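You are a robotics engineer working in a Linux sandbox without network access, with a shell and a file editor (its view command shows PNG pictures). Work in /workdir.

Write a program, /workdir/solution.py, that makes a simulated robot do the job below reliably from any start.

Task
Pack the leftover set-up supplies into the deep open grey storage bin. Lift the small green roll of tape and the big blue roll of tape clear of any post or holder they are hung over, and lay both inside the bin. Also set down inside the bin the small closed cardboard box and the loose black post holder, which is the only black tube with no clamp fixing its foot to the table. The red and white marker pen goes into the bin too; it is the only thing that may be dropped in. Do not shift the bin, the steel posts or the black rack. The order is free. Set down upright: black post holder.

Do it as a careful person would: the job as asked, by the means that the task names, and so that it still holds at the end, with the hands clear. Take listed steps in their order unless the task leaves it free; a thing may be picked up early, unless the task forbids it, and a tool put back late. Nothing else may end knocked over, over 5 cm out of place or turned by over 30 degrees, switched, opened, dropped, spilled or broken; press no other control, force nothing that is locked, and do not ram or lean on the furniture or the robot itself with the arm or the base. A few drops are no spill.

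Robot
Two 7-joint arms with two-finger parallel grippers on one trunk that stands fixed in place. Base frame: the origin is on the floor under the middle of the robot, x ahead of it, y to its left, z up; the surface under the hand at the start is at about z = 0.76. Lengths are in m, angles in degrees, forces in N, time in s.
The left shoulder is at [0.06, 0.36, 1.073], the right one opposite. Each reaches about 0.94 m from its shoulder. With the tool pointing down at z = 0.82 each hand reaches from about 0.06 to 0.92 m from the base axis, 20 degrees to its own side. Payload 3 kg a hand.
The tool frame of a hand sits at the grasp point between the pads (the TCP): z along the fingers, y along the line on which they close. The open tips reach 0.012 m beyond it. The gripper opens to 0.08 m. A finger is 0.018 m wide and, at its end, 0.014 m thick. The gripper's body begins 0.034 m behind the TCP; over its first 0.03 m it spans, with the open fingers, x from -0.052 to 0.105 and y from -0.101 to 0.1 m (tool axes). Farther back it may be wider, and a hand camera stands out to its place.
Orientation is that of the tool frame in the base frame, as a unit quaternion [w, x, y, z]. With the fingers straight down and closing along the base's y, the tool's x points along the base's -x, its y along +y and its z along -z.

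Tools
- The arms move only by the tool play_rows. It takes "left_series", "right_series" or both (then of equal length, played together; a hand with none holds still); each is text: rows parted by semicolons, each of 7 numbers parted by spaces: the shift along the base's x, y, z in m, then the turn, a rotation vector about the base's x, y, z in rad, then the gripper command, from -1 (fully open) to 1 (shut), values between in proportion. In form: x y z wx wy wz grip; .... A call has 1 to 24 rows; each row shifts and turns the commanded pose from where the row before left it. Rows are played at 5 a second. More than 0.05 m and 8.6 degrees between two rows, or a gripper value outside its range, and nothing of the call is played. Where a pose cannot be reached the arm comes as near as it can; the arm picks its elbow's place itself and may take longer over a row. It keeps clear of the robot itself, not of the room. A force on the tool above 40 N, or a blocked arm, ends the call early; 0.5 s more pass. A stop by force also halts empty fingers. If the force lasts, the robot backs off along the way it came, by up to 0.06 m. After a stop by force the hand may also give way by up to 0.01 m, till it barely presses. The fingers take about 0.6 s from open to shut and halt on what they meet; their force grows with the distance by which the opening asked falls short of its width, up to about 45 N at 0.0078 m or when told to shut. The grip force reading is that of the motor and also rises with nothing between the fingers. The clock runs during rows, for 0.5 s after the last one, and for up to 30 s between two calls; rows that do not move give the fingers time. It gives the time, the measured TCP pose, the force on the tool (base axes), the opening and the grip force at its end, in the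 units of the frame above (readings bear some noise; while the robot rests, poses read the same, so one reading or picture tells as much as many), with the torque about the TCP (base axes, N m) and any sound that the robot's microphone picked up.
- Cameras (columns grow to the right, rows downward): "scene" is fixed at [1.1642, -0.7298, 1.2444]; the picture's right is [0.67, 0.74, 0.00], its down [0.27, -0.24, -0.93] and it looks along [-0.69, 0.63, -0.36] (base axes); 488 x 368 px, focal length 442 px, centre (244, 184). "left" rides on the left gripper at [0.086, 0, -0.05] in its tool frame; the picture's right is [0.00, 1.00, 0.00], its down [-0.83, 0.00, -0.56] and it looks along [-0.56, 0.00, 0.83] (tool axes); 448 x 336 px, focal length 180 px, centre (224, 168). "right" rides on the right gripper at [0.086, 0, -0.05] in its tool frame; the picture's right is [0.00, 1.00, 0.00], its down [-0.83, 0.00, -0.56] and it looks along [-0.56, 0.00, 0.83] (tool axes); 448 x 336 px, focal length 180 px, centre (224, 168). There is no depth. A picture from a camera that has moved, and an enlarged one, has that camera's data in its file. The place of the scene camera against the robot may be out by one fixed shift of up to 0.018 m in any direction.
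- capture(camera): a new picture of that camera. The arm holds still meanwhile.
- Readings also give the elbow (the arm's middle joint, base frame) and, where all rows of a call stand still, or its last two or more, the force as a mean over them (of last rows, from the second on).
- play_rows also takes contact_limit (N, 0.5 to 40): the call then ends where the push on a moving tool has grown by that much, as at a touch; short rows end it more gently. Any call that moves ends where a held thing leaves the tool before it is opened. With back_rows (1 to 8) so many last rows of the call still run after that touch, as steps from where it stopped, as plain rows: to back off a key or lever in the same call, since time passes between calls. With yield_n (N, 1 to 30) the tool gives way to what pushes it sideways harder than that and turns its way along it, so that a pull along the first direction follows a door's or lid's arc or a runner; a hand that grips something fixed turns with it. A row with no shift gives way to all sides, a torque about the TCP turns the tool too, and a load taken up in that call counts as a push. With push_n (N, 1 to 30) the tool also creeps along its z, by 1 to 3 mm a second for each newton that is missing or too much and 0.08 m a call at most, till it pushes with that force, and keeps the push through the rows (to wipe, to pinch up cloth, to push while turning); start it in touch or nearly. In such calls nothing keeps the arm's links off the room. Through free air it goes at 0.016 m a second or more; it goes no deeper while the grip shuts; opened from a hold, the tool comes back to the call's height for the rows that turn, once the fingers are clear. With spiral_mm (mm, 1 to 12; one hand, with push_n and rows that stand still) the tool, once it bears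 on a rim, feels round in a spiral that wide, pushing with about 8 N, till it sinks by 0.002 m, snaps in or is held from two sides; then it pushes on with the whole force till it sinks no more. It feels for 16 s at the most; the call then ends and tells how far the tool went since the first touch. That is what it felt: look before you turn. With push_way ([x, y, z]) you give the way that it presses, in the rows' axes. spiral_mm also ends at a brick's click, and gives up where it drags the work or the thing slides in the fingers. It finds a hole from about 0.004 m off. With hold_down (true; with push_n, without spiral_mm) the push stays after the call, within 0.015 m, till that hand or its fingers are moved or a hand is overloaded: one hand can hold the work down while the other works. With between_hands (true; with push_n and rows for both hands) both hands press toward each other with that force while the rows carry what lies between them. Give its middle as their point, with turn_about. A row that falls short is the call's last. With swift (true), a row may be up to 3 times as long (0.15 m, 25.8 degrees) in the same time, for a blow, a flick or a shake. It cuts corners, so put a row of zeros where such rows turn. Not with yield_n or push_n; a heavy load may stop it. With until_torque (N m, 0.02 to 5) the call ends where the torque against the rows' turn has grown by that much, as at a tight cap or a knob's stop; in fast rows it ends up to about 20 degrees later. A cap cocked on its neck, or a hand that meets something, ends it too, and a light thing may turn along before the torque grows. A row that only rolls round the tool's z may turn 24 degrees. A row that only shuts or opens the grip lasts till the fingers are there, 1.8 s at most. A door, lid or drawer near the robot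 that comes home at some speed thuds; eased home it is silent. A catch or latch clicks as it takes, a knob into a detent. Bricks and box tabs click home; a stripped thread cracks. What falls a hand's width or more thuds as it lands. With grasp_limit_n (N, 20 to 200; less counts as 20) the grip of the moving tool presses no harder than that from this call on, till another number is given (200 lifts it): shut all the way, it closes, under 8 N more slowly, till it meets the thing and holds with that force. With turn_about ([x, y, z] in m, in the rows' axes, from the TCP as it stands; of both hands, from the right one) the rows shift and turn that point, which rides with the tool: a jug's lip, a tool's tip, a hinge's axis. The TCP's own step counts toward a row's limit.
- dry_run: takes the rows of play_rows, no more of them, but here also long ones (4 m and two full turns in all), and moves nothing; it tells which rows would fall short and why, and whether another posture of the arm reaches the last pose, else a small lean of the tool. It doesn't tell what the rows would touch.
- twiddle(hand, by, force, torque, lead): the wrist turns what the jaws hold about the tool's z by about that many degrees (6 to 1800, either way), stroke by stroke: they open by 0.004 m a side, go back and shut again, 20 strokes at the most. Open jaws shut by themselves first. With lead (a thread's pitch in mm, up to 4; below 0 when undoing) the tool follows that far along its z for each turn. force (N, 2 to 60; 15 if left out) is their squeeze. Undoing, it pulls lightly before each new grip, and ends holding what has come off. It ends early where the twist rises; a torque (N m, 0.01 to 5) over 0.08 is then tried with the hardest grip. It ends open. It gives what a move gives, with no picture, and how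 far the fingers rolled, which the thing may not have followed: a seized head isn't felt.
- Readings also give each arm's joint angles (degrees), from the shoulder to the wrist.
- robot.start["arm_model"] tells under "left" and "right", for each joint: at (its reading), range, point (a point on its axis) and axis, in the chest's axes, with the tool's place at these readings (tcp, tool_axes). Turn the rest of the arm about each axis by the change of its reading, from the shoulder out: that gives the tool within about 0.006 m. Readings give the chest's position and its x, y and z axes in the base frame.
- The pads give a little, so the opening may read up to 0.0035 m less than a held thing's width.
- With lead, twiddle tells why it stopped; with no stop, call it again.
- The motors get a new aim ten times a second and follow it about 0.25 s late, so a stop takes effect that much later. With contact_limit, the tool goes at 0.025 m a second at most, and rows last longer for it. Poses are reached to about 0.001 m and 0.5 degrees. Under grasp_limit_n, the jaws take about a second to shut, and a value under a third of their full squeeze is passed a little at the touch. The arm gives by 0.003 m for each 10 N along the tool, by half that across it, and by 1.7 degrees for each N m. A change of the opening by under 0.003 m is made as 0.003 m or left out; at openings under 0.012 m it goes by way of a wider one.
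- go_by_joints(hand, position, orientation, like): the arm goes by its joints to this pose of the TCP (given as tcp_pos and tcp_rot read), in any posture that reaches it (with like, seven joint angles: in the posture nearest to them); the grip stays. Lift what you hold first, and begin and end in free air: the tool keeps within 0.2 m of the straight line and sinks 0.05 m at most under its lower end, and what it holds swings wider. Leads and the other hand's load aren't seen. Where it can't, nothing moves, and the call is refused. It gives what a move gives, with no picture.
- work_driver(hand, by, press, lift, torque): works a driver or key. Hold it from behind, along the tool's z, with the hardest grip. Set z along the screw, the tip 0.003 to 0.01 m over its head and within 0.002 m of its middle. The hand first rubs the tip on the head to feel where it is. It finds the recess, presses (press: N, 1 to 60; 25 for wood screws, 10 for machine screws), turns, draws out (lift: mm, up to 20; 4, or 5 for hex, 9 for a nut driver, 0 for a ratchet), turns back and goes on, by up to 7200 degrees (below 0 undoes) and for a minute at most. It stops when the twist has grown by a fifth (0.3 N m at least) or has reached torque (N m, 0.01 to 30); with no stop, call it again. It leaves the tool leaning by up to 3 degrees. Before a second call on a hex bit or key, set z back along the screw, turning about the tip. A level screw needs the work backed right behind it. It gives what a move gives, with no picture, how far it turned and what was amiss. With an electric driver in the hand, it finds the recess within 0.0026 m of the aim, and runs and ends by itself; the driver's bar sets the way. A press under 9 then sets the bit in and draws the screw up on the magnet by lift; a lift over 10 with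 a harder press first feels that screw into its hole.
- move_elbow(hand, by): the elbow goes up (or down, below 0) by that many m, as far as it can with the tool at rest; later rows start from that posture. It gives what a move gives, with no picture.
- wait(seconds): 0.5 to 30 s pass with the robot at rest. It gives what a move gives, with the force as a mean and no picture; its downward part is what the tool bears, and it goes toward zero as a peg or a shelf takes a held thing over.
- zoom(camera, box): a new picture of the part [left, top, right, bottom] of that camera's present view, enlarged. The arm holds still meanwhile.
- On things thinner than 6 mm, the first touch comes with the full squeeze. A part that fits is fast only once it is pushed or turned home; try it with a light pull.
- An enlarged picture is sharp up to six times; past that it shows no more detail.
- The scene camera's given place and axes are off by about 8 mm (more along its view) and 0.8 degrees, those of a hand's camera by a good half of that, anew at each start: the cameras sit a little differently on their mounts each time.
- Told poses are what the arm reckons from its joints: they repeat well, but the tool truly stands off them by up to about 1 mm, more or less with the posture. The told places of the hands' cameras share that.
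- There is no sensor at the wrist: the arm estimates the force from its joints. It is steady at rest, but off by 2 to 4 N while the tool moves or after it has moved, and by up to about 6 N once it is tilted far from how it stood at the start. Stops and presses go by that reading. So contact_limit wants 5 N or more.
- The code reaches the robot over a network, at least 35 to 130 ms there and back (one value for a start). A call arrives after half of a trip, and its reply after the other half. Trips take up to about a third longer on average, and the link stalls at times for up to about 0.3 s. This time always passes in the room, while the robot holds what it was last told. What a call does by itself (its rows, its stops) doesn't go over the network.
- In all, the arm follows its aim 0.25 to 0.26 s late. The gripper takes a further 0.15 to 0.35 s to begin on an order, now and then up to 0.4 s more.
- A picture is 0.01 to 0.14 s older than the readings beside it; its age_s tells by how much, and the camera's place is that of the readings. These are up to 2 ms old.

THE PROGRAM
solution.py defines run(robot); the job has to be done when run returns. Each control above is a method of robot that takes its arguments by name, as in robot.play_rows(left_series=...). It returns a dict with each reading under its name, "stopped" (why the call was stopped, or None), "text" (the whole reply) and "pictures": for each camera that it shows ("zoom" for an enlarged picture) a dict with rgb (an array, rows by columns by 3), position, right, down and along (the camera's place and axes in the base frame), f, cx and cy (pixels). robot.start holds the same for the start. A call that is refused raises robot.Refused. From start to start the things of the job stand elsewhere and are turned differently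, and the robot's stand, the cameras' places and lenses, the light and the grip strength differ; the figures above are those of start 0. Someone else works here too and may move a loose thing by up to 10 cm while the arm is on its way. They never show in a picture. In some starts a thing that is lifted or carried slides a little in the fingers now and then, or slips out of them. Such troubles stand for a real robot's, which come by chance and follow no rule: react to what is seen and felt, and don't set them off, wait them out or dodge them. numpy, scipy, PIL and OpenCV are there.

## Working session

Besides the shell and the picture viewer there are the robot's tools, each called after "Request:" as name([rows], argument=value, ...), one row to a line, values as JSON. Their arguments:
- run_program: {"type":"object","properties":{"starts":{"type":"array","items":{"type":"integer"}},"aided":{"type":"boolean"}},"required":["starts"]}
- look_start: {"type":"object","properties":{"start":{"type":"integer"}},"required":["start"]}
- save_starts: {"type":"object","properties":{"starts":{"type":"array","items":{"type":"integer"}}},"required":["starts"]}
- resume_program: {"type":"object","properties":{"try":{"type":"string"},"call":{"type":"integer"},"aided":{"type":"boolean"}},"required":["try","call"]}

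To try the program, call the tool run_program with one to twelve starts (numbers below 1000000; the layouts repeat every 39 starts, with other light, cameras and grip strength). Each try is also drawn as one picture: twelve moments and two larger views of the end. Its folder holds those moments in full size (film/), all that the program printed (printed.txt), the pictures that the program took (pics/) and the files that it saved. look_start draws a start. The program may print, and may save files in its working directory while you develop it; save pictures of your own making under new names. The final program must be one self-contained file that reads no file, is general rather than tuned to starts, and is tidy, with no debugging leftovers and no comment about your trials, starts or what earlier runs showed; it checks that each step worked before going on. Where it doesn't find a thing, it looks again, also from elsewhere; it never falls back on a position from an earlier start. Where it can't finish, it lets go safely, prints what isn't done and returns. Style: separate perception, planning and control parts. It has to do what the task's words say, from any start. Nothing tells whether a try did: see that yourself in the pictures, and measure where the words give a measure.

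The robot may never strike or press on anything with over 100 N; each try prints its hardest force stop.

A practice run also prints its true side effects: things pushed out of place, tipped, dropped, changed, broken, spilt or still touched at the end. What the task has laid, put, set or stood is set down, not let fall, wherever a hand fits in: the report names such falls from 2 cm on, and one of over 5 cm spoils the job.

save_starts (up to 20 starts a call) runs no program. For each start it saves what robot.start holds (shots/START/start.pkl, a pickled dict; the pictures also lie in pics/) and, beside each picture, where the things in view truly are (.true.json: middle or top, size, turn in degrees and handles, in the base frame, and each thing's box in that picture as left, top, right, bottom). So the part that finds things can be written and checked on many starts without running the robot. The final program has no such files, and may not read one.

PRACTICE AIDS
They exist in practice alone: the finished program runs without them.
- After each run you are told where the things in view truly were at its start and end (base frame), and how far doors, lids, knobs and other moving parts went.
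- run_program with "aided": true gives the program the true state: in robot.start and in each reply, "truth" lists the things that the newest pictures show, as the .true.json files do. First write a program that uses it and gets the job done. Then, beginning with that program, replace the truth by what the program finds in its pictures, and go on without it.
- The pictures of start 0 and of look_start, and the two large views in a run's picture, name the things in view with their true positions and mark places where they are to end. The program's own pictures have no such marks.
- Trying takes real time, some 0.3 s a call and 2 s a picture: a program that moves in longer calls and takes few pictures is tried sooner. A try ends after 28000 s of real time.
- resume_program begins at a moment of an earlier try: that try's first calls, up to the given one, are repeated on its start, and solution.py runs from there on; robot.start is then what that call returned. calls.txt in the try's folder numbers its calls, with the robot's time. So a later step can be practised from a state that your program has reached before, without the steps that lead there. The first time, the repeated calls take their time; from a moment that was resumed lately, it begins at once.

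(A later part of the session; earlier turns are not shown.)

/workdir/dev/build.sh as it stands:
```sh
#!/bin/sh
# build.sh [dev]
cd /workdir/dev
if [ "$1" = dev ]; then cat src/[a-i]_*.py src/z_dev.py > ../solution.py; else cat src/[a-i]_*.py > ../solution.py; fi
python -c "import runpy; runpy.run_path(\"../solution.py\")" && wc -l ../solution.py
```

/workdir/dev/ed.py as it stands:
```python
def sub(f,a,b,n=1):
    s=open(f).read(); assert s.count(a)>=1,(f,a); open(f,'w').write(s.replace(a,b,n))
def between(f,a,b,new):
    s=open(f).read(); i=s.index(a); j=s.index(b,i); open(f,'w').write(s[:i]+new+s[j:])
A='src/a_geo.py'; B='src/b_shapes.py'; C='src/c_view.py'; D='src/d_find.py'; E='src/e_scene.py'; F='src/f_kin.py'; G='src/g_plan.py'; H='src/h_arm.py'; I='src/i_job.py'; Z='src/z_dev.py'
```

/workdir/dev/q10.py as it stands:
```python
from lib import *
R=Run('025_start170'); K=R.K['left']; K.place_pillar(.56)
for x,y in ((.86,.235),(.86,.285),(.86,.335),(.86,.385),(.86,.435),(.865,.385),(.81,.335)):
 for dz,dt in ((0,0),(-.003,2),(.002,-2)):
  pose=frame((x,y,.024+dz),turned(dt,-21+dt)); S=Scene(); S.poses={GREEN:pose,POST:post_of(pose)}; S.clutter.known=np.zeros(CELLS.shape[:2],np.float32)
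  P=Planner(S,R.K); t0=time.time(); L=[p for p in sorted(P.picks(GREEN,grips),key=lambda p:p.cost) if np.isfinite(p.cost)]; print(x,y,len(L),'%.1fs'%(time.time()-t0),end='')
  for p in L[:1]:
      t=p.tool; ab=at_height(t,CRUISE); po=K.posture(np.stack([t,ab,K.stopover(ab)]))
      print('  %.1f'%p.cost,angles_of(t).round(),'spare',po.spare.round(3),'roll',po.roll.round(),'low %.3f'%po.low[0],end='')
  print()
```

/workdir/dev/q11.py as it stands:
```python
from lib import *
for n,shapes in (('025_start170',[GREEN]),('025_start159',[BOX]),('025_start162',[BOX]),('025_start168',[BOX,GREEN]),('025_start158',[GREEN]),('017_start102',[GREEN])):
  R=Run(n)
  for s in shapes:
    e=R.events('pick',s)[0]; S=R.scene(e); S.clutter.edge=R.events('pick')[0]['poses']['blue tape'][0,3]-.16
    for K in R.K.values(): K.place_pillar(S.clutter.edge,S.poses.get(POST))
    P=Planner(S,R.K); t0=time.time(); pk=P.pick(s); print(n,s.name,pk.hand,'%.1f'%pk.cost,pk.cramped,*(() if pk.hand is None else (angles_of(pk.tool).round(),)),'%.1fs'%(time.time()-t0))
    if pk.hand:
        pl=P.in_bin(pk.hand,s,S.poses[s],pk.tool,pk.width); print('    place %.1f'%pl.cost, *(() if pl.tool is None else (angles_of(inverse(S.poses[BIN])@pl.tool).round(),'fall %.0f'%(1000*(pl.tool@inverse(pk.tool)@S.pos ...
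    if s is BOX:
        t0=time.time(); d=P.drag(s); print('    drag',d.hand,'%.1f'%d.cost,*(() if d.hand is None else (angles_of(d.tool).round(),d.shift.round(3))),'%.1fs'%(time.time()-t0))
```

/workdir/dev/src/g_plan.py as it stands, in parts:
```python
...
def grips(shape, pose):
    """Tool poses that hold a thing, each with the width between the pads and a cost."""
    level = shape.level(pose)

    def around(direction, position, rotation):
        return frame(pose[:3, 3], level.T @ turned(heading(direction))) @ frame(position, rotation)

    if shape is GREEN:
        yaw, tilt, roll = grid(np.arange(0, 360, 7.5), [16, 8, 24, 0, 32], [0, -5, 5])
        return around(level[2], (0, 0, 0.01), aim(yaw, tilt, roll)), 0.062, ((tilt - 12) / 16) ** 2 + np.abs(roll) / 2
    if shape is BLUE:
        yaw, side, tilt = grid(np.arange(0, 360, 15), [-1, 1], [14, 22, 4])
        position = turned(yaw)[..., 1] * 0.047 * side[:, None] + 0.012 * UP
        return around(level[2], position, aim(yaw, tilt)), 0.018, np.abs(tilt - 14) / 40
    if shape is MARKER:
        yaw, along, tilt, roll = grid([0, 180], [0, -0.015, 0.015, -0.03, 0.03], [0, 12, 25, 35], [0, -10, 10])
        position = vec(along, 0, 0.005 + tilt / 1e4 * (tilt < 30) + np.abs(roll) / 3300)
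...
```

```bash
cd /workdir/dev && python - <<'E'
from ed import *
sub(G,'[16, 8, 24, 0, 32], [0, -5, 5])','[16, 20, 8, 24, 0, 32], [0, -4, 4, -8, 8])')
E
python q10.py | cut -c1-100; python q11.py; python q12.py 29 22 4 14; python k7.py 2>&1 | tail -5; cat k7.py | head -30
```

```text
0.86 0.235 10 0.3s  6.9 [111.  36.   8.] spare [0.016 0.022 0.028] roll [138. 147. 145.] low 0.113
0.86 0.235 12 0.2s  7.4 [106.  38.   5.] spare [0.015 0.023 0.028] roll [130. 139. 138.] low 0.105
0.86 0.235 9 0.2s  7.6 [116.  36.  11.] spare [0.017 0.024 0.028] roll [142. 151. 150.] low 0.112
0.86 0.285 20 0.2s  6.5 [111.  36.   8.] spare [0.015 0.02  0.028] roll [135. 144. 142.] low 0.116
0.86 0.285 18 0.2s  7.1 [106.  38.   5.] spare [0.014 0.021 0.028] roll [128. 137. 136.] low 0.108
0.86 0.285 16 0.2s  7.2 [116.  36.  11.] spare [0.016 0.022 0.028] roll [140. 149. 147.] low 0.115
0.86 0.335 21 0.2s  7.4 [111.  40.   8.] spare [0.013 0.02  0.028] roll [130. 139. 137.] low 0.109
0.86 0.335 21 0.2s  7.1 [113.  38.   7.] spare [0.018 0.025 0.028] roll [131. 141. 140.] low 0.110
0.86 0.335 18 0.2s  7.0 [116.  36.  11.] spare [0.013 0.018 0.028] roll [138. 147. 144.] low 0.116
0.86 0.385 16 0.2s  7.6 [112.  35.   4.] spare [0.016 0.021 0.029] roll [128. 137. 136.] low 0.118
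0.86 0.385 16 0.2s  7.4 [121.  37.   9.] spare [0.018 0.025 0.028] roll [136. 145. 144.] low 0.111
0.86 0.385 13 0.2s  8.1 [117.  36.   8.] spare [0.017 0.022 0.028] roll [134. 143. 141.] low 0.118
0.86 0.435 9 0.2s  9.0 [120.  38.   7.] spare [0.015 0.022 0.028] roll [131. 140. 138.] low 0.111
0.86 0.435 10 0.2s  8.8 [115.  38.   3.] spare [0.013 0.019 0.028] roll [126. 135. 134.] low 0.110
0.86 0.435 10 0.2s  9.5 [125.  38.  10.] spare [0.016 0.023 0.028] roll [136. 145. 144.] low 0.110
0.865 0.385 12 0.2s  8.2 [126.  37.  13.] spare [0.016 0.023 0.028] roll [141. 151. 149.] low 0.110
0.865 0.385 12 0.2s  7.7 [121.  37.   9.] spare [0.014 0.021 0.028] roll [137. 146. 144.] low 0.109
0.865 0.385 10 0.2s  8.5 [117.  36.   8.] spare [0.013 0.018 0.028] roll [135. 143. 141.] low 0.117
0.81 0.335 118 0.4s  3.0 [90. 37. -0.] spare [0.037 0.041 0.043] roll [107. 117. 120.] low 0.131
0.81 0.335 108 0.4s  4.0 [92. 39.  0.] spare [0.039 0.045 0.046] roll [107. 117. 121.] low 0.123
0.81 0.335 111 0.4s  2.7 [88. 39.  0.] spare [0.032 0.035 0.039] roll [105. 115. 118.] low 0.130
025_start170 green tape left 41.3 True [110.  35.   8.] 0.9s
    place inf
025_start159 box None inf True 0.2s
    drag right 13.5 [-75.  10.   0.] [-0.  -0.1  0. ] 0.5s
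025_start162 box right 13.1 True [50. 14.  0.] 0.9s
    place 1.1 [-174.   16.   10.] fall 6
    drag right 14.8 [-30.  10.   0.] [ 0.035 -0.061  0.   ] 0.4s
025_start168 box right 13.5 True [133.  14.   0.] 0.4s
    place 0.8 [178.  14.   6.] fall 3
    drag right 8.0 [15. -0.  0.] [-0.1  0.   0. ] 0.4s
025_start168 green tape left 19.2 True [89. 36.  0.] 2.4s
    place 7.6 [-165.   12.  -24.] fall 29
025_start158 green tape left 20.3 True [89. 38.  0.] 2.7s
    place 8.1 [-165.   10.  -20.] fall 28
017_start102 green tape left 23.6 True [110.  34.   7.] 1.6s
    place 7.9 [-15.  10.  20.] fall 28
29 green l 15/7 f28 | post  l 1/1 f0 | blue  l 3/3 f17 | box r 1/1 f4 | marke l 3/3 f24
22 green l 15/7 f28 | post  l 1/1 f0 | blue  l 2/2 f13 | box r 1/1 f6 | marke l 4/4 f29
4 green l 15/9 f28 | post  l 2/1 f-0 | blue  r 3/3 f12 | box r 2/1 f6 | marke l 4/3 f25
14 regrip | green r 8/8 f29 | post  r 2/0 f0 | blue  r 2/2 f14 | box r 2/2 f9 | marke l 4/3 f25
                       ~~~~~~~~~~~~~~~~~~~~~~~~~~^^^^^
  File "/workdir/dev/src/g_plan.py", line 301, in hardship
    steep = np.isfinite(cost) & (np.abs(angles_of(above)[:, 1:]).max(1) > STEEP)
                                        ~~~~~~~~~~~~~~~~^^^^^^^
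IndexError: too many indices for array: array is 1-dimensional, but 2 were indexed
from lib import *
R=Run('017_start93'); rng=np.random.default_rng(0)
for h,K in R.K.items():
    K.place_pillar(.41,frame((.7,.38,0)))
    n=0; bad=0; q5=[]
    while n<400:
        p=frame((rng.uniform(.43,.8),rng.uniform(-.6,.6),.035),aim(rng.uniform(-180,180),rng.choice([-44,-38,57,63,52,-33,35])))
        if not np.isfinite(Planner(None,R.K).hardship(h,p)): continue
        n+=1
        for w in K.route(frame((.55,SIDE[h]*.15,CRUISE),aim(0,12)),at_height(p,CRUISE)):
            q=K.joints(w); links=[np.eye(4)]
            for pt,ro in zip(K.points,Rotation.from_rotvec(unit(K.model['axis'])*np.radians(q-K.model['at'])[:,None]).as_matrix()): links.append(links[-1]@frame(pt-ro@pt,ro))
            e=abs(links[7]@K.tool-w).max(); de=norm(carry(links[3],K.points[3:4])[0]-K.posture(w).elbow); q5.append(q[4])
            if e>.004 or de>.03: bad+=1; print(h,w[:3,3].round(2),angles_of(w).round(),q.round(),round(e,3),round(de,3),'bend %.0f twist %.0f'%(K.posture(w).bend,K.posture(w).twist))
    print(h,'bad',bad,'of',len(q5),np.percentile(np.abs(q5),[50,90,99,100]).round())
```

```bash
cd /workdir/dev && sed -i 's/hardship(h,p))/hardship(h,p[None])[0])/' k7.py && python k7.py 2>&1 | tail -8; ./build.sh dev
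```

```text
left bad 0 of 1023 [22. 53. 78. 83.]
right bad 0 of 1070 [25. 59. 77. 87.]
1901 ../solution.py
```

Request:
run_program(starts=[198,209,185,178,173,174,175,177,179,182,184,186], aided=true)

```text
start 198: the program ran to its end; ended at 609 s after 346 calls; force stops 0; side effects: none; picture: runs/027_start198/film.png
truly, at the start (base frame, m): masking tape middle [0.57, 0.033, 0.772], turned -90.0 degrees; parts bin top [0.505, -0.253, 0.764], turned 75.0 degrees; short screw box middle [0.487, -0.404, 0.785], turned -174.0 degrees; insulating tape middle [0.71, 0.235, 0.784], turned -90.0 degrees; tall post holder middle [0.565, 0.05, 0.795], turned -90.0 degrees; marker pen middle [0.616, 0.402, 0.769], turned -88.0 degrees; parts bin middle [0.505, -0.253, 0.822], turned 75.0 degrees; upper mirror knob middle [0.717, 0.018, 0.862], turned to 0.0 degrees (shut 0.0, open 120.0); long optical post middle [0.71, 0.229, 0.803], turned -90.0 degrees; short optical post middle [0.71, 0.19, 0.791], turned -90.0 degrees; lower mirror knob middle [0.741, 0.042, 0.828], turned to 0.0 degrees (shut 0.0, open 120.0); waveplate lever middle [0.764, -0.179, 0.854], turned to -0.0 degrees (shut 0.0, open 46.0); post rack middle [0.71, 0.17, 0.773], turned -90.0 degrees; beam shutter middle [0.76, -0.442, 0.865], slid to 0.0 (shut 0.0, open 0.025); hex key middle [0.685, -0.29, 0.762], turned -90.0 degrees; filter wheel middle [0.784, -0.368, 0.845], turned to 0.0 degrees (shut 0.0, open 270.0)
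truly, at the end (base frame, m): masking tape middle [0.459, -0.249, 0.776], turned -29.0 degrees; parts bin top [0.505, -0.253, 0.764], turned 75.0 degrees; short screw box middle [0.544, -0.284, 0.789], turned -109.0 degrees; insulating tape middle [0.459, -0.248, 0.773], turned 68.0 degrees; tall post holder middle [0.569, -0.221, 0.799], turned 87.0 degrees; marker pen middle [0.46, -0.233, 0.799], turned 11.0 degrees; parts bin middle [0.505, -0.253, 0.822], turned 75.0 degrees
truly, parts that move: upper mirror knob turns from 0 (shut) to 120 (open) degrees: 0 at the start, 0 to 0 on the way, 0 at the end; lower mirror knob turns from 0 (shut) to 120 (open) degrees: 0 at the start, 0 to 0 on the way, 0 at the end; waveplate lever turns from 0 (shut) to 46 (open) degrees: -0 at the start, -0 to -0 on the way, -0 at the end; beam shutter slides from 0 (shut) to 25 (open) mm: 0 at the start, 0 to 0 on the way, 0 at the end; filter wheel turns from 0 (shut) to 270 (open) degrees: 0 at the start, 0 to 0 on the way, 0 at the end
green tape: it cannot be set down there as it is held
Everything is in the bin.

start 209: the program ran to its end; ended at 554 s after 317 calls; force stops 0; side effects: none; picture: runs/027_start209/film.png
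truly, at the start (base frame, m): masking tape middle [0.72, 0.033, 0.772], turned -90.0 degrees; parts bin top [0.668, -0.158, 0.764], turned 79.0 degrees; short screw box middle [0.612, -0.395, 0.785], turned 149.0 degrees; insulating tape middle [0.86, 0.235, 0.784], turned -90.0 degrees; tall post holder middle [0.715, 0.05, 0.795], turned -90.0 degrees; marker pen middle [0.763, 0.24, 0.769], turned 103.0 degrees; parts bin middle [0.668, -0.158, 0.822], turned 79.0 degrees; upper mirror knob middle [0.867, 0.018, 0.862], turned to 0.0 degrees (shut 0.0, open 120.0); long optical post middle [0.86, 0.229, 0.803], turned -90.0 degrees; short optical post middle [0.86, 0.19, 0.791], turned -90.0 degrees; lower mirror knob middle [0.891, 0.042, 0.828], turned to 0.0 degrees (shut 0.0, open 120.0); post rack middle [0.86, 0.17, 0.773], turned -90.0 degrees; beam shutter middle [0.91, -0.442, 0.865], slid to 0.0 (shut 0.0, open 0.025); hex key middle [0.835, -0.29, 0.762], turned -90.0 degrees; filter wheel middle [0.934, -0.368, 0.845], turned to 0.0 degrees (shut 0.0, open 270.0); waveplate lever middle [0.914, -0.179, 0.854], turned to -0.0 degrees (shut 0.0, open 46.0)
truly, at the end (base frame, m): masking tape middle [0.626, -0.157, 0.776], turned 169.0 degrees; parts bin top [0.667, -0.158, 0.764], turned 80.0 degrees; short screw box middle [0.717, -0.148, 0.789], turned 90.0 degrees; insulating tape middle [0.624, -0.159, 0.773], turned 24.0 degrees; tall post holder middle [0.72, -0.214, 0.799], turned -176.0 degrees; marker pen middle [0.622, -0.149, 0.798], turned 154.0 degrees; parts bin middle [0.667, -0.158, 0.822], turned 80.0 degrees
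truly, parts that move: upper mirror knob turns from 0 (shut) to 120 (open) degrees: 0 at the start, 0 to 0 on the way, 0 at the end; lower mirror knob turns from 0 (shut) to 120 (open) degrees: 0 at the start, 0 to 0 on the way, 0 at the end; beam shutter slides from 0 (shut) to 25 (open) mm: 0 at the start, 0 to 0 on the way, 0 at the end; filter wheel turns from 0 (shut) to 270 (open) degrees: 0 at the start, 0 to 0 on the way, 0 at the end; waveplate lever turns from 0 (shut) to 46 (open) degrees: -0 at the start, -0 to -0 on the way, -0 at the end
green tape: it cannot be set down there as it is held
Everything is in the bin.

start 185: the program ran to its end; ended at 603 s after 334 calls; force stops 0; side effects: none; picture: runs/027_start185/film.png
truly, at the start (base frame, m): masking tape middle [0.72, 0.183, 0.772], turned -90.0 degrees; parts bin top [0.666, 0.023, 0.764], turned -84.0 degrees; short screw box middle [0.601, -0.223, 0.785], turned -12.0 degrees; insulating tape middle [0.86, 0.385, 0.784], turned -90.0 degrees; tall post holder middle [0.716, 0.2, 0.795], turned -90.0 degrees; marker pen middle [0.76, 0.538, 0.769], turned 10.0 degrees; parts bin middle [0.666, 0.023, 0.822], turned -84.0 degrees; hex key middle [0.835, -0.14, 0.762], turned -90.0 degrees; beam shutter middle [0.91, -0.292, 0.865], slid to 0.0 (shut 0.0, open 0.025)
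truly, at the end (base frame, m): masking tape middle [0.701, 0.035, 0.776], turned -101.0 degrees; parts bin top [0.666, 0.023, 0.764], turned -84.0 degrees; short screw box middle [0.61, -0.004, 0.789], turned 94.0 degrees; insulating tape middle [0.703, 0.033, 0.773], turned 48.0 degrees; tall post holder middle [0.597, 0.065, 0.799], turned -80.0 degrees; marker pen middle [0.71, 0.026, 0.797], turned 27.0 degrees; parts bin middle [0.666, 0.023, 0.822], turned -84.0 degrees
truly, parts that move: beam shutter slides from 0 (shut) to 25 (open) mm: 0 at the start, 0 to 0 on the way, 0 at the end; upper mirror knob turns from 0 (shut) to 120 (open) degrees: 0 at the start, 0 to 0 on the way, 0 at the end; waveplate lever turns from 0 (shut) to 46 (open) degrees: -0 at the start, -0 to -0 on the way, -0 at the end; lower mirror knob turns from 0 (shut) to 120 (open) degrees: 0 at the start, 0 to 0 on the way, 0 at the end; filter wheel turns from 0 (shut) to 270 (open) degrees: 0 at the start, 0 to 0 on the way, 0 at the end
marker pen: stopped (left hand): the held thing left the tool; the commanded pose is now the measured one
Everything is in the bin.

start 178: the program ran to its end; ended at 700 s after 356 calls; force stops 0; side effects: deck holder tipped; picture: runs/027_start178/film.png
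truly, at the start (base frame, m): masking tape middle [0.72, 0.133, 0.772], turned -90.0 degrees; parts bin top [0.643, -0.185, 0.764], turned 177.0 degrees; short screw box middle [0.639, -0.403, 0.785], turned -104.0 degrees; insulating tape middle [0.86, 0.335, 0.784], turned -90.0 degrees; tall post holder middle [0.715, 0.15, 0.795], turned -90.0 degrees; marker pen middle [0.742, 0.357, 0.769], turned 175.0 degrees; parts bin middle [0.643, -0.185, 0.822], turned 177.0 degrees; beam shutter middle [0.91, -0.342, 0.865], slid to 0.0 (shut 0.0, open 0.025); hex key middle [0.835, -0.19, 0.762], turned -90.0 degrees; filter wheel middle [0.934, -0.268, 0.845], turned to 0.0 degrees (shut 0.0, open 270.0)
truly, at the end (base frame, m): masking tape middle [0.646, -0.218, 0.776], turned -122.0 degrees; parts bin top [0.643, -0.185, 0.764], turned 177.0 degrees; short screw box middle [0.625, -0.127, 0.816], turned 179.0 degrees; insulating tape middle [0.647, -0.219, 0.773], turned -60.0 degrees; marker pen middle [0.647, -0.229, 0.798], turned 100.0 degrees; parts bin middle [0.643, -0.185, 0.822], turned 177.0 degrees
truly, parts that move: beam shutter slides from 0 (shut) to 25 (open) mm: 0 at the start, 0 to 0 on the way, 0 at the end; filter wheel turns from 0 (shut) to 270 (open) degrees: 0 at the start, 0 to 0 on the way, 0 at the end; upper mirror knob turns from 0 (shut) to 120 (open) degrees: 0 at the start, 0 to 0 on the way, 0 at the end; lower mirror knob turns from 0 (shut) to 120 (open) degrees: 0 at the start, 0 to 0 on the way, 0 at the end; waveplate lever turns from 0 (shut) to 46 (open) degrees: -0 at the start, -0 to -0 on the way, -0 at the end; pump laser shutter slides from 0 (shut) to 40 (open) mm: 40 at the start, 40 to 40 on the way,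 40 at the end
post holder: it has slipped out of the fingers
blue tape: it is no longer where it was
Not done: post holder

start 173: the program ran to its end; ended at 544 s after 301 calls; force stops 0; side effects: none; picture: runs/027_start173/film.png
truly, at the start (base frame, m): masking tape middle [0.62, 0.133, 0.772], turned -90.0 degrees; parts bin top [0.548, -0.19, 0.764], turned 152.0 degrees; short screw box middle [0.648, -0.384, 0.785], turned 173.0 degrees; insulating tape middle [0.76, 0.335, 0.784], turned -90.0 degrees; tall post holder middle [0.615, 0.15, 0.795], turned -90.0 degrees; marker pen middle [0.65, 0.514, 0.769], turned 81.0 degrees; parts bin middle [0.548, -0.19, 0.822], turned 152.0 degrees; upper mirror knob middle [0.767, 0.118, 0.862], turned to 0.0 degrees (shut 0.0, open 120.0); beam shutter middle [0.81, -0.342, 0.865], slid to 0.0 (shut 0.0, open 0.025); filter wheel middle [0.834, -0.268, 0.845], turned to 0.0 degrees (shut 0.0, open 270.0); waveplate lever middle [0.814, -0.079, 0.854], turned to -0.0 degrees (shut 0.0, open 46.0); lower mirror knob middle [0.791, 0.142, 0.828], turned to 0.0 degrees (shut 0.0, open 120.0); hex key middle [0.735, -0.19, 0.762], turned -90.0 degrees; long optical post middle [0.76, 0.329, 0.803], turned -90.0 degrees; short optical post middle [0.76, 0.29, 0.791], turned -90.0 degrees
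truly, at the end (base frame, m): masking tape middle [0.527, -0.212, 0.776], turned 150.0 degrees; parts bin top [0.548, -0.19, 0.764], turned 152.0 degrees; short screw box middle [0.562, -0.125, 0.789], turned 152.0 degrees; insulating tape middle [0.524, -0.216, 0.773], turned 178.0 degrees; tall post holder middle [0.619, -0.157, 0.799], turned 164.0 degrees; marker pen middle [0.502, -0.204, 0.798], turned -131.0 degrees; parts bin middle [0.548, -0.19, 0.822], turned 152.0 degrees
truly, parts that move: upper mirror knob turns from 0 (shut) to 120 (open) degrees: 0 at the start, 0 to 0 on the way, 0 at the end; beam shutter slides from 0 (shut) to 25 (open) mm: 0 at the start, 0 to 0 on the way, 0 at the end; filter wheel turns from 0 (shut) to 270 (open) degrees: 0 at the start, 0 to 0 on the way, 0 at the end; waveplate lever turns from 0 (shut) to 46 (open) degrees: -0 at the start, -0 to -0 on the way, -0 at the end; lower mirror knob turns from 0 (shut) to 120 (open) degrees: 0 at the start, 0 to 0 on the way, 0 at the end; laser emergency stop slides from 0 (shut) to 6 (open) mm: 0 at the start, 0 to 0 on the way, 0 at the end
Everything is in the bin.

start 174: the program ran to its end; ended at 496 s after 280 calls; force stops 0; side effects: none; picture: runs/027_start174/film.png
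truly, at the start (base frame, m): masking tape middle [0.67, 0.083, 0.772], turned -90.0 degrees; parts bin top [0.594, -0.137, 0.764], turned 106.0 degrees; short screw box middle [0.526, -0.462, 0.785], turned 98.0 degrees; insulating tape middle [0.81, 0.285, 0.784], turned -90.0 degrees; tall post holder middle [0.665, 0.1, 0.795], turned -90.0 degrees; marker pen middle [0.517, 0.339, 0.769], turned 81.0 degrees; parts bin middle [0.594, -0.137, 0.822], turned 106.0 degrees
truly, at the end (base frame, m): masking tape middle [0.561, -0.14, 0.776], turned -159.0 degrees; parts bin top [0.594, -0.137, 0.764], turned 106.0 degrees; short screw box middle [0.658, -0.143, 0.789], turned -74.0 degrees; insulating tape middle [0.558, -0.141, 0.773], turned 124.0 degrees; tall post holder middle [0.643, -0.08, 0.799], turned 114.0 degrees; marker pen middle [0.553, -0.145, 0.798], turned 38.0 degrees; parts bin middle [0.594, -0.137, 0.822], turned 106.0 degrees
truly, parts that move: upper mirror knob turns from 0 (shut) to 120 (open) degrees: 0 at the start, 0 to 0 on the way, 0 at the end; lower mirror knob turns from 0 (shut) to 120 (open) degrees: 0 at the start, 0 to 0 on the way, 0 at the end; waveplate lever turns from 0 (shut) to 46 (open) degrees: -0 at the start, -0 to -0 on the way, -0 at the end; filter wheel turns from 0 (shut) to 270 (open) degrees: 0 at the start, 0 to 0 on the way, 0 at the end; beam shutter slides from 0 (shut) to 25 (open) mm: 0 at the start, 0 to 0 on the way, 0 at the end
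Everything is in the bin.

start 175: the program ran to its end; ended at 499 s after 288 calls; force stops 0; side effects: none; picture: runs/027_start175/film.png
truly, at the start (base frame, m): masking tape middle [0.62, 0.033, 0.772], turned -90.0 degrees; parts bin top [0.553, -0.12, 0.764], turned 90.0 degrees; short screw box middle [0.635, -0.463, 0.785], turned 159.0 degrees; insulating tape middle [0.76, 0.235, 0.784], turned -90.0 degrees; tall post holder middle [0.615, 0.05, 0.795], turned -90.0 degrees; marker pen middle [0.517, 0.185, 0.769], turned -13.0 degrees; parts bin middle [0.553, -0.12, 0.822], turned 90.0 degrees; beam shutter middle [0.81, -0.442, 0.865], slid to 0.0 (shut 0.0, open 0.025); long optical post middle [0.76, 0.229, 0.803], turned -90.0 degrees; short optical post middle [0.76, 0.19, 0.791], turned -90.0 degrees; upper mirror knob middle [0.767, 0.018, 0.862], turned to 0.0 degrees (shut 0.0, open 120.0); filter wheel middle [0.834, -0.368, 0.845], turned to 0.0 degrees (shut 0.0, open 270.0); hex key middle [0.735, -0.29, 0.762], turned -90.0 degrees; waveplate lever middle [0.814, -0.178, 0.854], turned to -0.0 degrees (shut 0.0, open 46.0); post rack middle [0.76, 0.17, 0.773], turned -90.0 degrees; lower mirror knob middle [0.791, 0.042, 0.828], turned to 0.0 degrees (shut 0.0, open 120.0)
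truly, at the end (base frame, m): masking tape middle [0.521, -0.109, 0.776], turned 167.0 degrees; parts bin top [0.553, -0.12, 0.764], turned 90.0 degrees; short screw box middle [0.611, -0.136, 0.789], turned -96.0 degrees; insulating tape middle [0.519, -0.109, 0.773], turned 140.0 degrees; tall post holder middle [0.615, -0.07, 0.799], turned 98.0 degrees; marker pen middle [0.514, -0.113, 0.797], turned 168.0 degrees; parts bin middle [0.553, -0.12, 0.822], turned 90.0 degrees
truly, parts that move: beam shutter slides from 0 (shut) to 25 (open) mm: 0 at the start, 0 to 0 on the way, 0 at the end; upper mirror knob turns from 0 (shut) to 120 (open) degrees: 0 at the start, 0 to 0 on the way, 0 at the end; filter wheel turns from 0 (shut) to 270 (open) degrees: 0 at the start, 0 to 0 on the way, 0 at the end; waveplate lever turns from 0 (shut) to 46 (open) degrees: -0 at the start, -0 to -0 on the way, -0 at the end; lower mirror knob turns from 0 (shut) to 120 (open) degrees: 0 at the start, 0 to 0 on the way, 0 at the end; pump laser shutter slides from 0 (shut) to 40 (open) mm: 40 at the start, 40 to 40 on the way, 40 at the end
Everything is in the bin.

start 177: the program ran to its end; ended at 605 s after 351 calls; force stops 0; side effects: none; picture: runs/027_start177/film.png
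truly, at the start (base frame, m): masking tape middle [0.57, 0.033, 0.772], turned -90.0 degrees; parts bin top [0.492, -0.232, 0.764], turned -89.0 degrees; short screw box middle [0.519, -0.433, 0.785], turned -17.0 degrees; insulating tape middle [0.71, 0.235, 0.784], turned -90.0 degrees; tall post holder middle [0.565, 0.05, 0.795], turned -90.0 degrees; marker pen middle [0.543, 0.26, 0.769], turned -24.0 degrees; parts bin middle [0.492, -0.232, 0.822], turned -89.0 degrees; upper mirror knob middle [0.717, 0.018, 0.862], turned to 0.0 degrees (shut 0.0, open 120.0); lower mirror knob middle [0.741, 0.042, 0.828], turned to 0.0 degrees (shut 0.0, open 120.0); long optical post middle [0.71, 0.229, 0.803], turned -90.0 degrees; short optical post middle [0.71, 0.19, 0.791], turned -90.0 degrees; post rack middle [0.71, 0.17, 0.773], turned -90.0 degrees
truly, at the end (base frame, m): masking tape middle [0.523, -0.225, 0.776], turned -45.0 degrees; parts bin top [0.492, -0.232, 0.764], turned -89.0 degrees; short screw box middle [0.43, -0.253, 0.789], turned 94.0 degrees; insulating tape middle [0.525, -0.225, 0.773], turned 75.0 degrees; tall post holder middle [0.427, -0.188, 0.799], turned -77.0 degrees; marker pen middle [0.526, -0.229, 0.798], turned 168.0 degrees; parts bin middle [0.492, -0.232, 0.822], turned -89.0 degrees
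truly, parts that move: upper mirror knob turns from 0 (shut) to 120 (open) degrees: 0 at the start, 0 to 0 on the way, 0 at the end; lower mirror knob turns from 0 (shut) to 120 (open) degrees: 0 at the start, 0 to 0 on the way, 0 at the end; waveplate lever turns from 0 (shut) to 46 (open) degrees: -0 at the start, -0 to -0 on the way, -0 at the end; filter wheel turns from 0 (shut) to 270 (open) degrees: 0 at the start, 0 to 0 on the way, 0 at the end; beam shutter slides from 0 (shut) to 25 (open) mm: 0 at the start, 0 to 0 on the way, 0 at the end; pump laser shutter slides from 0 (shut) to 40 (open) mm: 40 at the start, 40 to 40 on the way, 40 at the end
blue tape: stopped in row 4 (left hand): the held thing left the tool; the commanded pose is now the measured one
blue tape: it is no longer where it was
Everything is in the bin.

start 179: the program ran to its end; ended at 514 s after 285 calls; force stops 0; side effects: none; picture: runs/027_start179/film.png
truly, at the start (base frame, m): masking tape middle [0.67, 0.083, 0.772], turned -90.0 degrees; parts bin top [0.595, -0.133, 0.764], turned 89.0 degrees; short screw box middle [0.549, -0.33, 0.785], turned -74.0 degrees; insulating tape middle [0.81, 0.285, 0.784], turned -90.0 degrees; tall post holder middle [0.665, 0.1, 0.795], turned -90.0 degrees; marker pen middle [0.526, 0.394, 0.769], turned -89.0 degrees; parts bin middle [0.595, -0.133, 0.822], turned 89.0 degrees; long optical post middle [0.81, 0.279, 0.803], turned -90.0 degrees; short optical post middle [0.81, 0.24, 0.791], turned -90.0 degrees; upper mirror knob middle [0.817, 0.068, 0.862], turned to 0.0 degrees (shut 0.0, open 120.0); post rack middle [0.81, 0.22, 0.773], turned -90.0 degrees; lower mirror knob middle [0.841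, 0.092, 0.828], turned to 0.0 degrees (shut 0.0, open 120.0); beam shutter middle [0.86, -0.392, 0.865], slid to 0.0 (shut 0.0, open 0.025); lid middle [0.82, 0.51, 0.81], turned -90.0 degrees; thumbscrew middle [0.662, 0.564, 0.775], turned -90.0 degrees; filter wheel middle [0.884, -0.318, 0.845], turned to 0.0 degrees (shut 0.0, open 270.0)
truly, at the end (base frame, m): masking tape middle [0.548, -0.123, 0.776], turned -170.0 degrees; short screw box middle [0.643, -0.154, 0.789], turned 91.0 degrees; insulating tape middle [0.546, -0.125, 0.773], turned 97.0 degrees; tall post holder middle [0.654, -0.084, 0.799], turned 96.0 degrees; marker pen middle [0.558, -0.132, 0.811], turned 169.0 degrees; parts bin middle [0.595, -0.133, 0.822], turned 89.0 degrees
truly, parts that move: upper mirror knob turns from 0 (shut) to 120 (open) degrees: 0 at the start, 0 to 0 on the way, 0 at the end; lower mirror knob turns from 0 (shut) to 120 (open) degrees: 0 at the start, 0 to 0 on the way, 0 at the end; beam shutter slides from 0 (shut) to 25 (open) mm: 0 at the start, 0 to 0 on the way, 0 at the end; filter wheel turns from 0 (shut) to 270 (open) degrees: 0 at the start, 0 to 0 on the way, 0 at the end; waveplate lever turns from 0 (shut) to 46 (open) degrees: -0 at the start, -0 to -0 on the way, -0 at the end
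Everything is in the bin.

start 182: the program ran to its end; ended at 515 s after 294 calls; force stops 0; side effects: none; picture: runs/027_start182/film.png
truly, at the start (base frame, m): masking tape middle [0.67, 0.133, 0.772], turned -90.0 degrees; parts bin top [0.6, -0.11, 0.764], turned -174.0 degrees; short screw box middle [0.547, -0.332, 0.785], turned -152.0 degrees; insulating tape middle [0.81, 0.335, 0.784], turned -90.0 degrees; tall post holder middle [0.665, 0.15, 0.795], turned -90.0 degrees; marker pen middle [0.557, 0.471, 0.769], turned -72.0 degrees; parts bin middle [0.6, -0.11, 0.822], turned -174.0 degrees
truly, at the end (base frame, m): masking tape middle [0.61, -0.145, 0.776], turned -149.0 degrees; parts bin top [0.6, -0.11, 0.764], turned -174.0 degrees; short screw box middle [0.578, -0.057, 0.789], turned 8.0 degrees; insulating tape middle [0.611, -0.146, 0.773], turned -11.0 degrees; tall post holder middle [0.64, -0.043, 0.799], turned -162.0 degrees; marker pen middle [0.598, -0.156, 0.797], turned -112.0 degrees; parts bin middle [0.6, -0.11, 0.822], turned -174.0 degrees
truly, parts that move: upper mirror knob turns from 0 (shut) to 120 (open) degrees: 0 at the start, 0 to 0 on the way, 0 at the end; lower mirror knob turns from 0 (shut) to 120 (open) degrees: 0 at the start, 0 to 0 on the way, 0 at the end; waveplate lever turns from 0 (shut) to 46 (open) degrees: -0 at the start, -0 to -0 on the way, -0 at the end; filter wheel turns from 0 (shut) to 270 (open) degrees: 0 at the start, 0 to 0 on the way, 0 at the end; beam shutter slides from 0 (shut) to 25 (open) mm: 0 at the start, 0 to 0 on the way, 0 at the end
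blue tape: stopped in row 6 (left hand): the held thing left the tool; the commanded pose is now the measured one
Everything is in the bin.

start 184: the program ran to its end; ended at 637 s after 357 calls; force stops 0; side effects: none; picture: runs/027_start184/film.png
truly, at the start (base frame, m): masking tape middle [0.67, 0.233, 0.772], turned -90.0 degrees; parts bin top [0.586, -0.049, 0.764], turned -168.0 degrees; short screw box middle [0.7, -0.28, 0.785], turned 111.0 degrees; insulating tape middle [0.81, 0.435, 0.784], turned -90.0 degrees; tall post holder middle [0.666, 0.25, 0.795], turned -90.0 degrees; marker pen middle [0.61, 0.414, 0.769], turned -84.0 degrees; parts bin middle [0.586, -0.049, 0.822], turned -168.0 degrees; upper mirror knob middle [0.817, 0.218, 0.862], turned to 0.0 degrees (shut 0.0, open 120.0); long optical post middle [0.81, 0.429, 0.803], turned -90.0 degrees
truly, at the end (base frame, m): masking tape middle [0.584, -0.085, 0.789], turned -132.0 degrees; parts bin top [0.586, -0.049, 0.764], turned -168.0 degrees; short screw box middle [0.591, 0.012, 0.789], turned -169.0 degrees; insulating tape middle [0.587, -0.107, 0.773], turned 177.0 degrees; tall post holder middle [0.529, 0.004, 0.799], turned -160.0 degrees; marker pen middle [0.594, -0.088, 0.812], turned -77.0 degrees; parts bin middle [0.586, -0.049, 0.822], turned -168.0 degrees
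truly, parts that move: upper mirror knob turns from 0 (shut) to 120 (open) degrees: 0 at the start, 0 to 0 on the way, 0 at the end; lower mirror knob turns from 0 (shut) to 120 (open) degrees: 0 at the start, 0 to 0 on the way, 0 at the end; waveplate lever turns from 0 (shut) to 46 (open) degrees: -0 at the start, -0 to -0 on the way, -0 at the end; filter wheel turns from 0 (shut) to 270 (open) degrees: 0 at the start, 0 to 0 on the way, 0 at the end; beam shutter slides from 0 (shut) to 25 (open) mm: 0 at the start, 0 to 0 on the way, 0 at the end; curing box drawer slides from 0 (shut) to 135 (open) mm: 0 at the start, 0 to 0 on the way, 0 at the end
green tape: stopped (left hand): the held thing left the tool; the commanded pose is now the measured one
blue tape: stopped in row 16 (left hand): the held thing left the tool; the commanded pose is now the measured one
blue tape: stopped (left hand): the held thing left the tool; the commanded pose is now the measured one
box: stopped in row 15 (right hand): the held thing left the tool; the commanded pose is now the measured one
Everything is in the bin.

start 186: the program ran to its end; ended at 581 s after 335 calls; force stops 0; side effects: none; picture: runs/027_start186/film.png
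truly, at the start (base frame, m): masking tape middle [0.62, 0.133, 0.772], turned -90.0 degrees; parts bin top [0.594, -0.163, 0.764], turned -15.0 degrees; short screw box middle [0.622, -0.411, 0.785], turned 101.0 degrees; insulating tape middle [0.76, 0.335, 0.784], turned -90.0 degrees; tall post holder middle [0.615, 0.15, 0.795], turned -90.0 degrees; marker pen middle [0.592, 0.357, 0.769], turned -113.0 degrees; parts bin middle [0.594, -0.163, 0.822], turned -15.0 degrees; upper mirror knob middle [0.767, 0.118, 0.862], turned to 0.0 degrees (shut 0.0, open 120.0); lower mirror knob middle [0.791, 0.142, 0.828], turned to 0.0 degrees (shut 0.0, open 120.0); long optical post middle [0.76, 0.329, 0.803], turned -90.0 degrees; short optical post middle [0.76, 0.29, 0.791], turned -90.0 degrees; beam shutter middle [0.81, -0.342, 0.865], slid to 0.0 (shut 0.0, open 0.025); post rack middle [0.76, 0.27, 0.773], turned -90.0 degrees; filter wheel middle [0.834, -0.268, 0.845], turned to 0.0 degrees (shut 0.0, open 270.0); medium optical post middle [0.85, 0.22, 0.79], turned -90.0 degrees; waveplate lever middle [0.814, -0.079, 0.854], turned to -0.0 degrees (shut 0.0, open 46.0)
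truly, at the end (base frame, m): masking tape middle [0.614, -0.119, 0.776], turned 72.0 degrees; parts bin top [0.594, -0.163, 0.764], turned -15.0 degrees; short screw box middle [0.562, -0.205, 0.789], turned 165.0 degrees; insulating tape middle [0.614, -0.117, 0.773], turned 5.0 degrees; tall post holder middle [0.623, -0.237, 0.799], turned -11.0 degrees; marker pen middle [0.608, -0.119, 0.809], turned -90.0 degrees; parts bin middle [0.594, -0.163, 0.822], turned -15.0 degrees
truly, parts that move: upper mirror knob turns from 0 (shut) to 120 (open) degrees: 0 at the start, 0 to 0 on the way, 0 at the end; lower mirror knob turns from 0 (shut) to 120 (open) degrees: 0 at the start, 0 to 0 on the way, 0 at the end; beam shutter slides from 0 (shut) to 25 (open) mm: 0 at the start, 0 to 0 on the way, 0 at the end; filter wheel turns from 0 (shut) to 270 (open) degrees: 0 at the start, 0 to 0 on the way, 0 at the end; waveplate lever turns from 0 (shut) to 46 (open) degrees: -0 at the start, -0 to -0 on the way, -0 at the end; laser key switch turns from 0 (shut) to 90 (open) degrees: 0 at the start, 0 to 0 on the way, 0 at the end
marker pen: stopped (left hand): the held thing left the tool; the commanded pose is now the measured one
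Everything is in the bin.
```

```bash
cd /workdir/dev && grep -v "   search" ../runs/027_start178/log.txt | cut -c1-190 | sed -n 1,75p
```

```text
[ 42  85s  35c]    confirm bin [13, 14, 15] 1.41 err [-0.6, -0.1, 0.5] yaw -0.5 tilt 0/0
[ 57 108s  37c]    confirm green tape [16, 17, 18] 1.23 err [-0.2, 0.5, -0.5]  tilt 21/21
[ 57 108s  39c] PICK green tape left 25.7 cramped [0.86, 0.339, 0.033] [118.0, 35.0, 10.0]
[ 57 108s  39c] TURN green tape None inf True
[ 65 128s  40c]    confirm green tape [19] 1.02 err [-0.7, 0.9, -0.6]  tilt 21/21
[ 67 130s  40c]    confirm green tape [20] 0.92 err [-0.5, 0.7, -0.1]  tilt 21/21
[ 69 134s  40c]    shut 0.0613 28.3
[ 75 143s  41c]    in_hand green tape 21 1.22/1.22 moved [-0.1, 0.1, -0.1] [-1.0, -1.0, -1.0] gap 0.0613 err [-0.5, 1.0, -0.2]  tilt 21/21
[ 75 143s  41c] PLACE green tape 7.7 tool [-0.011, 0.03, 0.051] [-15.0, 10.0, 22.0] rest [-0.009, 0.033, 0.013] fall 28
[ 83 156s  42c]    in_hand green tape 22 1.29/1.30 moved [0.4, -0.4, 0.0] [-2.0, -0.0, 1.0] gap 0.061 err [-0.9, 1.0, 1.0]  tilt 24/22
[102 188s  44c]    confirm bin [23, 24, 25] 1.40 err [-0.4, 0.1, -0.5] yaw -0.4 tilt 0/0
[102 188s  44c] SETTLED green tape [23, 24, 25] 1.00 [-0.006, 0.034, 0.014] err [-0.3, 0.1, 0.9]  tilt 1/0 doubts []
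[115 208s  46c]    confirm post holder [26, 27, 28] 1.16 err [0.4, -0.3, 0.0] yaw -11.0 tilt 0/0
[115 208s  47c] PICK post holder left 1.2  [0.717, 0.149, 0.051] [-101.0, 12.0, 0.0]
[120 219s  48c]    confirm post holder [29] 1.14 err [0.7, 0.2, 0.0] yaw -5.6 tilt 0/0
[122 222s  48c]    confirm post holder [30] 1.18 err [0.3, -0.5, 0.0] yaw -9.1 tilt 0/0
[124 226s  48c]    shut 0.0389 27.3
[129 233s  49c]    in_hand post holder 31 1.24/1.23 moved [-0.0, -0.2, 0.1] [0.0, 1.0, -2.0] gap 0.0392 err [-0.2, 0.1, -0.6] yaw -9.4 tilt 1/0
[129 233s  49c] PLACE post holder 1.5 tool [-0.045, -0.061, 0.054] [2.0, 12.0, -0.0] rest [-0.044, -0.068, 0.039] fall -0
[134 239s  50c]    in_hand post holder 32 1.24/1.24 moved [-2.0, -0.2, -0.5] [-0.0, -0.0, -1.0] gap 0.0392 err [-2.2, 0.1, 0.5] yaw -9.4 tilt 1/1
[135 243s  50c] STOP play_rows stopped in row 12 (left hand): the held thing left the tool; the commanded pose is now the measured one [-1.0, -0.8, -0.2]
[135 243s  50c]    TOUCH off [-0.2, 0.0, 80.3] F [-1.0, -0.8, -0.2] gap 0.0288
[136 245s  50c] PRINT post holder: it has slipped out of the fingers
[152 267s  90c]    SEEK post holder [33, 34, 35] 1.10 [0.637, -0.126, 0.018] err [-0.2, 0.7, -0.7] yaw -180.0 tilt 87/93
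[160 306s  94c]    confirm post holder [36, 37, 38] 1.07 err [-0.2, 0.7, -1.1] yaw 179.9 tilt 89/93
[160 306s  94c]    confirm bin [36, 37, 38] 1.40 err [-0.2, -0.2, 0.5] yaw -0.4 tilt 0/0
[160 306s  94c]    confirm green tape [36, 37, 38] 1.01 err [0.0, -0.3, 0.3]  tilt 2/0
[160 306s  95c] PICK post holder None inf cramped
[160 306s  95c] TURN post holder None inf True
[173 328s  96c]    confirm blue tape [39, 40, 41] 1.48 err [-0.0, 0.5, 0.5]  tilt 0/0
[173 328s 104c] PICK blue tape left 2.3  [0.687, 0.167, 0.024] [-135.0, 22.0, 0.0]
[178 346s 104c]    confirm blue tape [42] 0.08 err [57.8, 16.4, 0.5]  tilt 0/0
[178 346s 104c] PRINT blue tape: it is no longer where it was
[188 362s 105c]    confirm blue tape [43, 44, 45] -0.07 err [57.7, 17.9, 0.5]  tilt 0/0
[188 362s 108c]    SEEK blue tape [43, 44, 45] 1.47 [0.661, 0.116, 0.012] err [-0.3, 0.9, 0.5]  tilt 0/0
[195 374s 109c]    confirm blue tape [46, 47, 48] 1.46 err [-0.5, 0.9, 0.5]  tilt 0/0
[195 374s 117c] PICK blue tape right 2.3  [0.648, 0.161, 0.024] [-165.0, 14.0, 0.0]
[205 403s 118c]    confirm blue tape [49] 1.40 err [0.2, -0.0, 0.5]  tilt 0/0
[207 405s 118c]    confirm blue tape [50] 1.41 err [0.3, -0.1, 0.5]  tilt 0/0
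[209 408s 118c]    shut 0.016 28.1
[215 417s 119c]    in_hand blue tape 51 1.40/1.40 moved [0.7, -0.4, 7.0] [0.0, -0.0, -0.0] gap 0.0154 err [0.8, 0.1, -0.3]  tilt 0/0
[215 417s 119c] PLACE blue tape 1.6 tool [-0.015, -0.01, 0.049] [-11.0, 6.0, -6.0] rest [-0.007, 0.033, 0.016] fall 10
[220 423s 120c]    in_hand blue tape 52 1.42/1.42 moved [-0.7, -0.7, 7.4] [3.0, -1.0, -1.0] gap 0.0151 err [0.1, -0.7, -0.3]  tilt 13/13
[220 423s 120c] PLACE blue tape 1.0 tool [-0.016, -0.012, 0.048] [-13.0, 7.0, 3.0] rest [-0.006, 0.034, 0.016] fall 8
[225 428s 121c]    in_hand blue tape 53 1.42/1.42 moved [-0.2, -0.2, 0.0] [0.0, 0.0, -1.0] gap 0.0151 err [0.7, -0.6, 0.1]  tilt 8/8
[240 453s 124c]    confirm bin [54, 55, 56] 1.40 err [-0.5, -0.1, 0.5] yaw -0.4 tilt 0/0
[240 453s 124c]    confirm green tape [54, 55, 56] 1.00 err [-0.1, 0.2, 2.1]  tilt 0/0
[240 453s 124c] SETTLED blue tape [54, 55, 56] 1.47 [-0.005, 0.033, 0.017] err [-0.5, 0.1, 0.8]  tilt 1/0 doubts []
[248 467s 125c]    confirm box [57, 58, 59] 1.28 err [-1.2, 0.1, 0.0] yaw -0.5 tilt 0/0
[248 467s 131c] PICK box right 15.2  [0.638, -0.403, 0.044] [76.0, 14.0, 0.0]
[252 481s 131c]    confirm box [60] 1.16 err [-0.9, -0.5, 0.0] yaw 0.2 tilt 0/0
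[254 484s 131c]    confirm box [61] 1.06 err [-1.5, -0.6, 0.0] yaw 0.9 tilt 0/0
[256 486s 131c]    shut 0.0588 24.6
[262 496s 132c]    in_hand box 62 1.11/1.11 moved [0.2, 1.2, 0.8] [0.0, 1.0, -0.0] gap 0.0588 err [-0.9, 0.1, -0.6] yaw -0.1 tilt 1/0
[262 496s 132c] PLACE box 15.2 tool [0.02, -0.058, 0.079] [-176.0, 13.0, 0.0] rest [0.02, -0.058, 0.061] fall -0
[267 502s 132c]    in_hand box 63 1.01/0.97 moved [0.3, 0.6, 0.7] [-1.0, 1.0, -0.0] gap 0.0588 err [-0.2, 1.1, -0.9] yaw -0.5 tilt 1/1
[282 525s 134c]    confirm bin [64, 65, 66] 1.39 err [-0.5, -0.8, 0.5] yaw -0.4 tilt 0/0
[282 525s 134c]    confirm green tape [64, 65, 66] 0.98 err [-0.2, 0.6, 2.0]  tilt 2/0
[282 525s 134c]    confirm blue tape [64, 65, 66] 1.45 err [-0.4, 0.4, 0.7]  tilt 0/0
[282 525s 134c] SETTLED box [64, 65, 66] 1.23 [0.021, -0.059, 0.056] err [0.5, 1.2, 0.5] yaw 0.5 tilt 4/6 doubts []
[295 547s 135c]    confirm marker pen [67, 68, 69] 1.16 err [0.5, -0.2, -0.2] yaw -0.4 tilt 1/0
[295 547s 137c] PICK marker pen left 6.5  [0.713, 0.36, 0.014] [-5.0, 1.0, 0.0]
[301 562s 137c]    confirm marker pen [70] 1.12 err [1.0, 0.2, 0.6] yaw -0.4 tilt 1/0
[303 564s 137c]    confirm marker pen [71] 1.10 err [1.9, -0.5, -0.2] yaw -0.1 tilt 0/0
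[305 567s 137c]    shut 0.0193 28.3
[311 576s 138c]    in_hand marker pen 72 1.04/1.03 moved [-6.4, -0.2, 5.3] [1.0, -2.0, -1.0] gap 0.019 err [6.8, -1.1, -4.3] yaw 0.2 tilt 1/3
[311 576s 138c] PLACE marker pen 4.8 tool [0.002, 0.005, 0.098] [101.0, -10.0, -0.0] rest [-0.005, 0.041, 0.04] fall 54
[317 585s 139c]    in_hand marker pen 73 0.95/0.94 moved [-2.3, -1.1, 1.2] [4.0, -1.0, 0.0] gap 0.0188 err [-0.0, -10.2, -4.6] yaw -0.1 tilt 13/10
[337 615s 140c]    confirm bin [74, 75, 76] 1.39 err [-0.6, -0.1, 0.5] yaw -0.4 tilt 0/0
[337 615s 140c]    confirm green tape [74, 75, 76] 0.39 err [-0.2, 0.7, 2.3]  tilt 1/0
[337 615s 141c]    confirm blue tape [74, 75, 76] 1.11 err [-0.6, 0.4, 1.1]  tilt 1/0
[337 615s 141c]    confirm box [74, 75, 76] 1.24 err [-0.0, 0.3, 0.8] yaw 0.7 tilt 4/6
[337 615s 141c] SETTLED marker pen [74, 75, 76] 1.10 [-0.005, 0.044, 0.038] err [-1.8, -0.1, -0.1] yaw 0.3 tilt 1/0 doubts []
[345 626s 143c]    confirm post holder [77, 78, 79] 0.65 err [-0.8, 12.9, 1.0] yaw 2.2 tilt 88/93
[345 626s 172c]    SEEK post holder [77, 78, 79] 0.84 [0.62, -0.211, 0.038] err [-22.4, -80.5, 21.6] yaw 99.9 tilt 84/93
```

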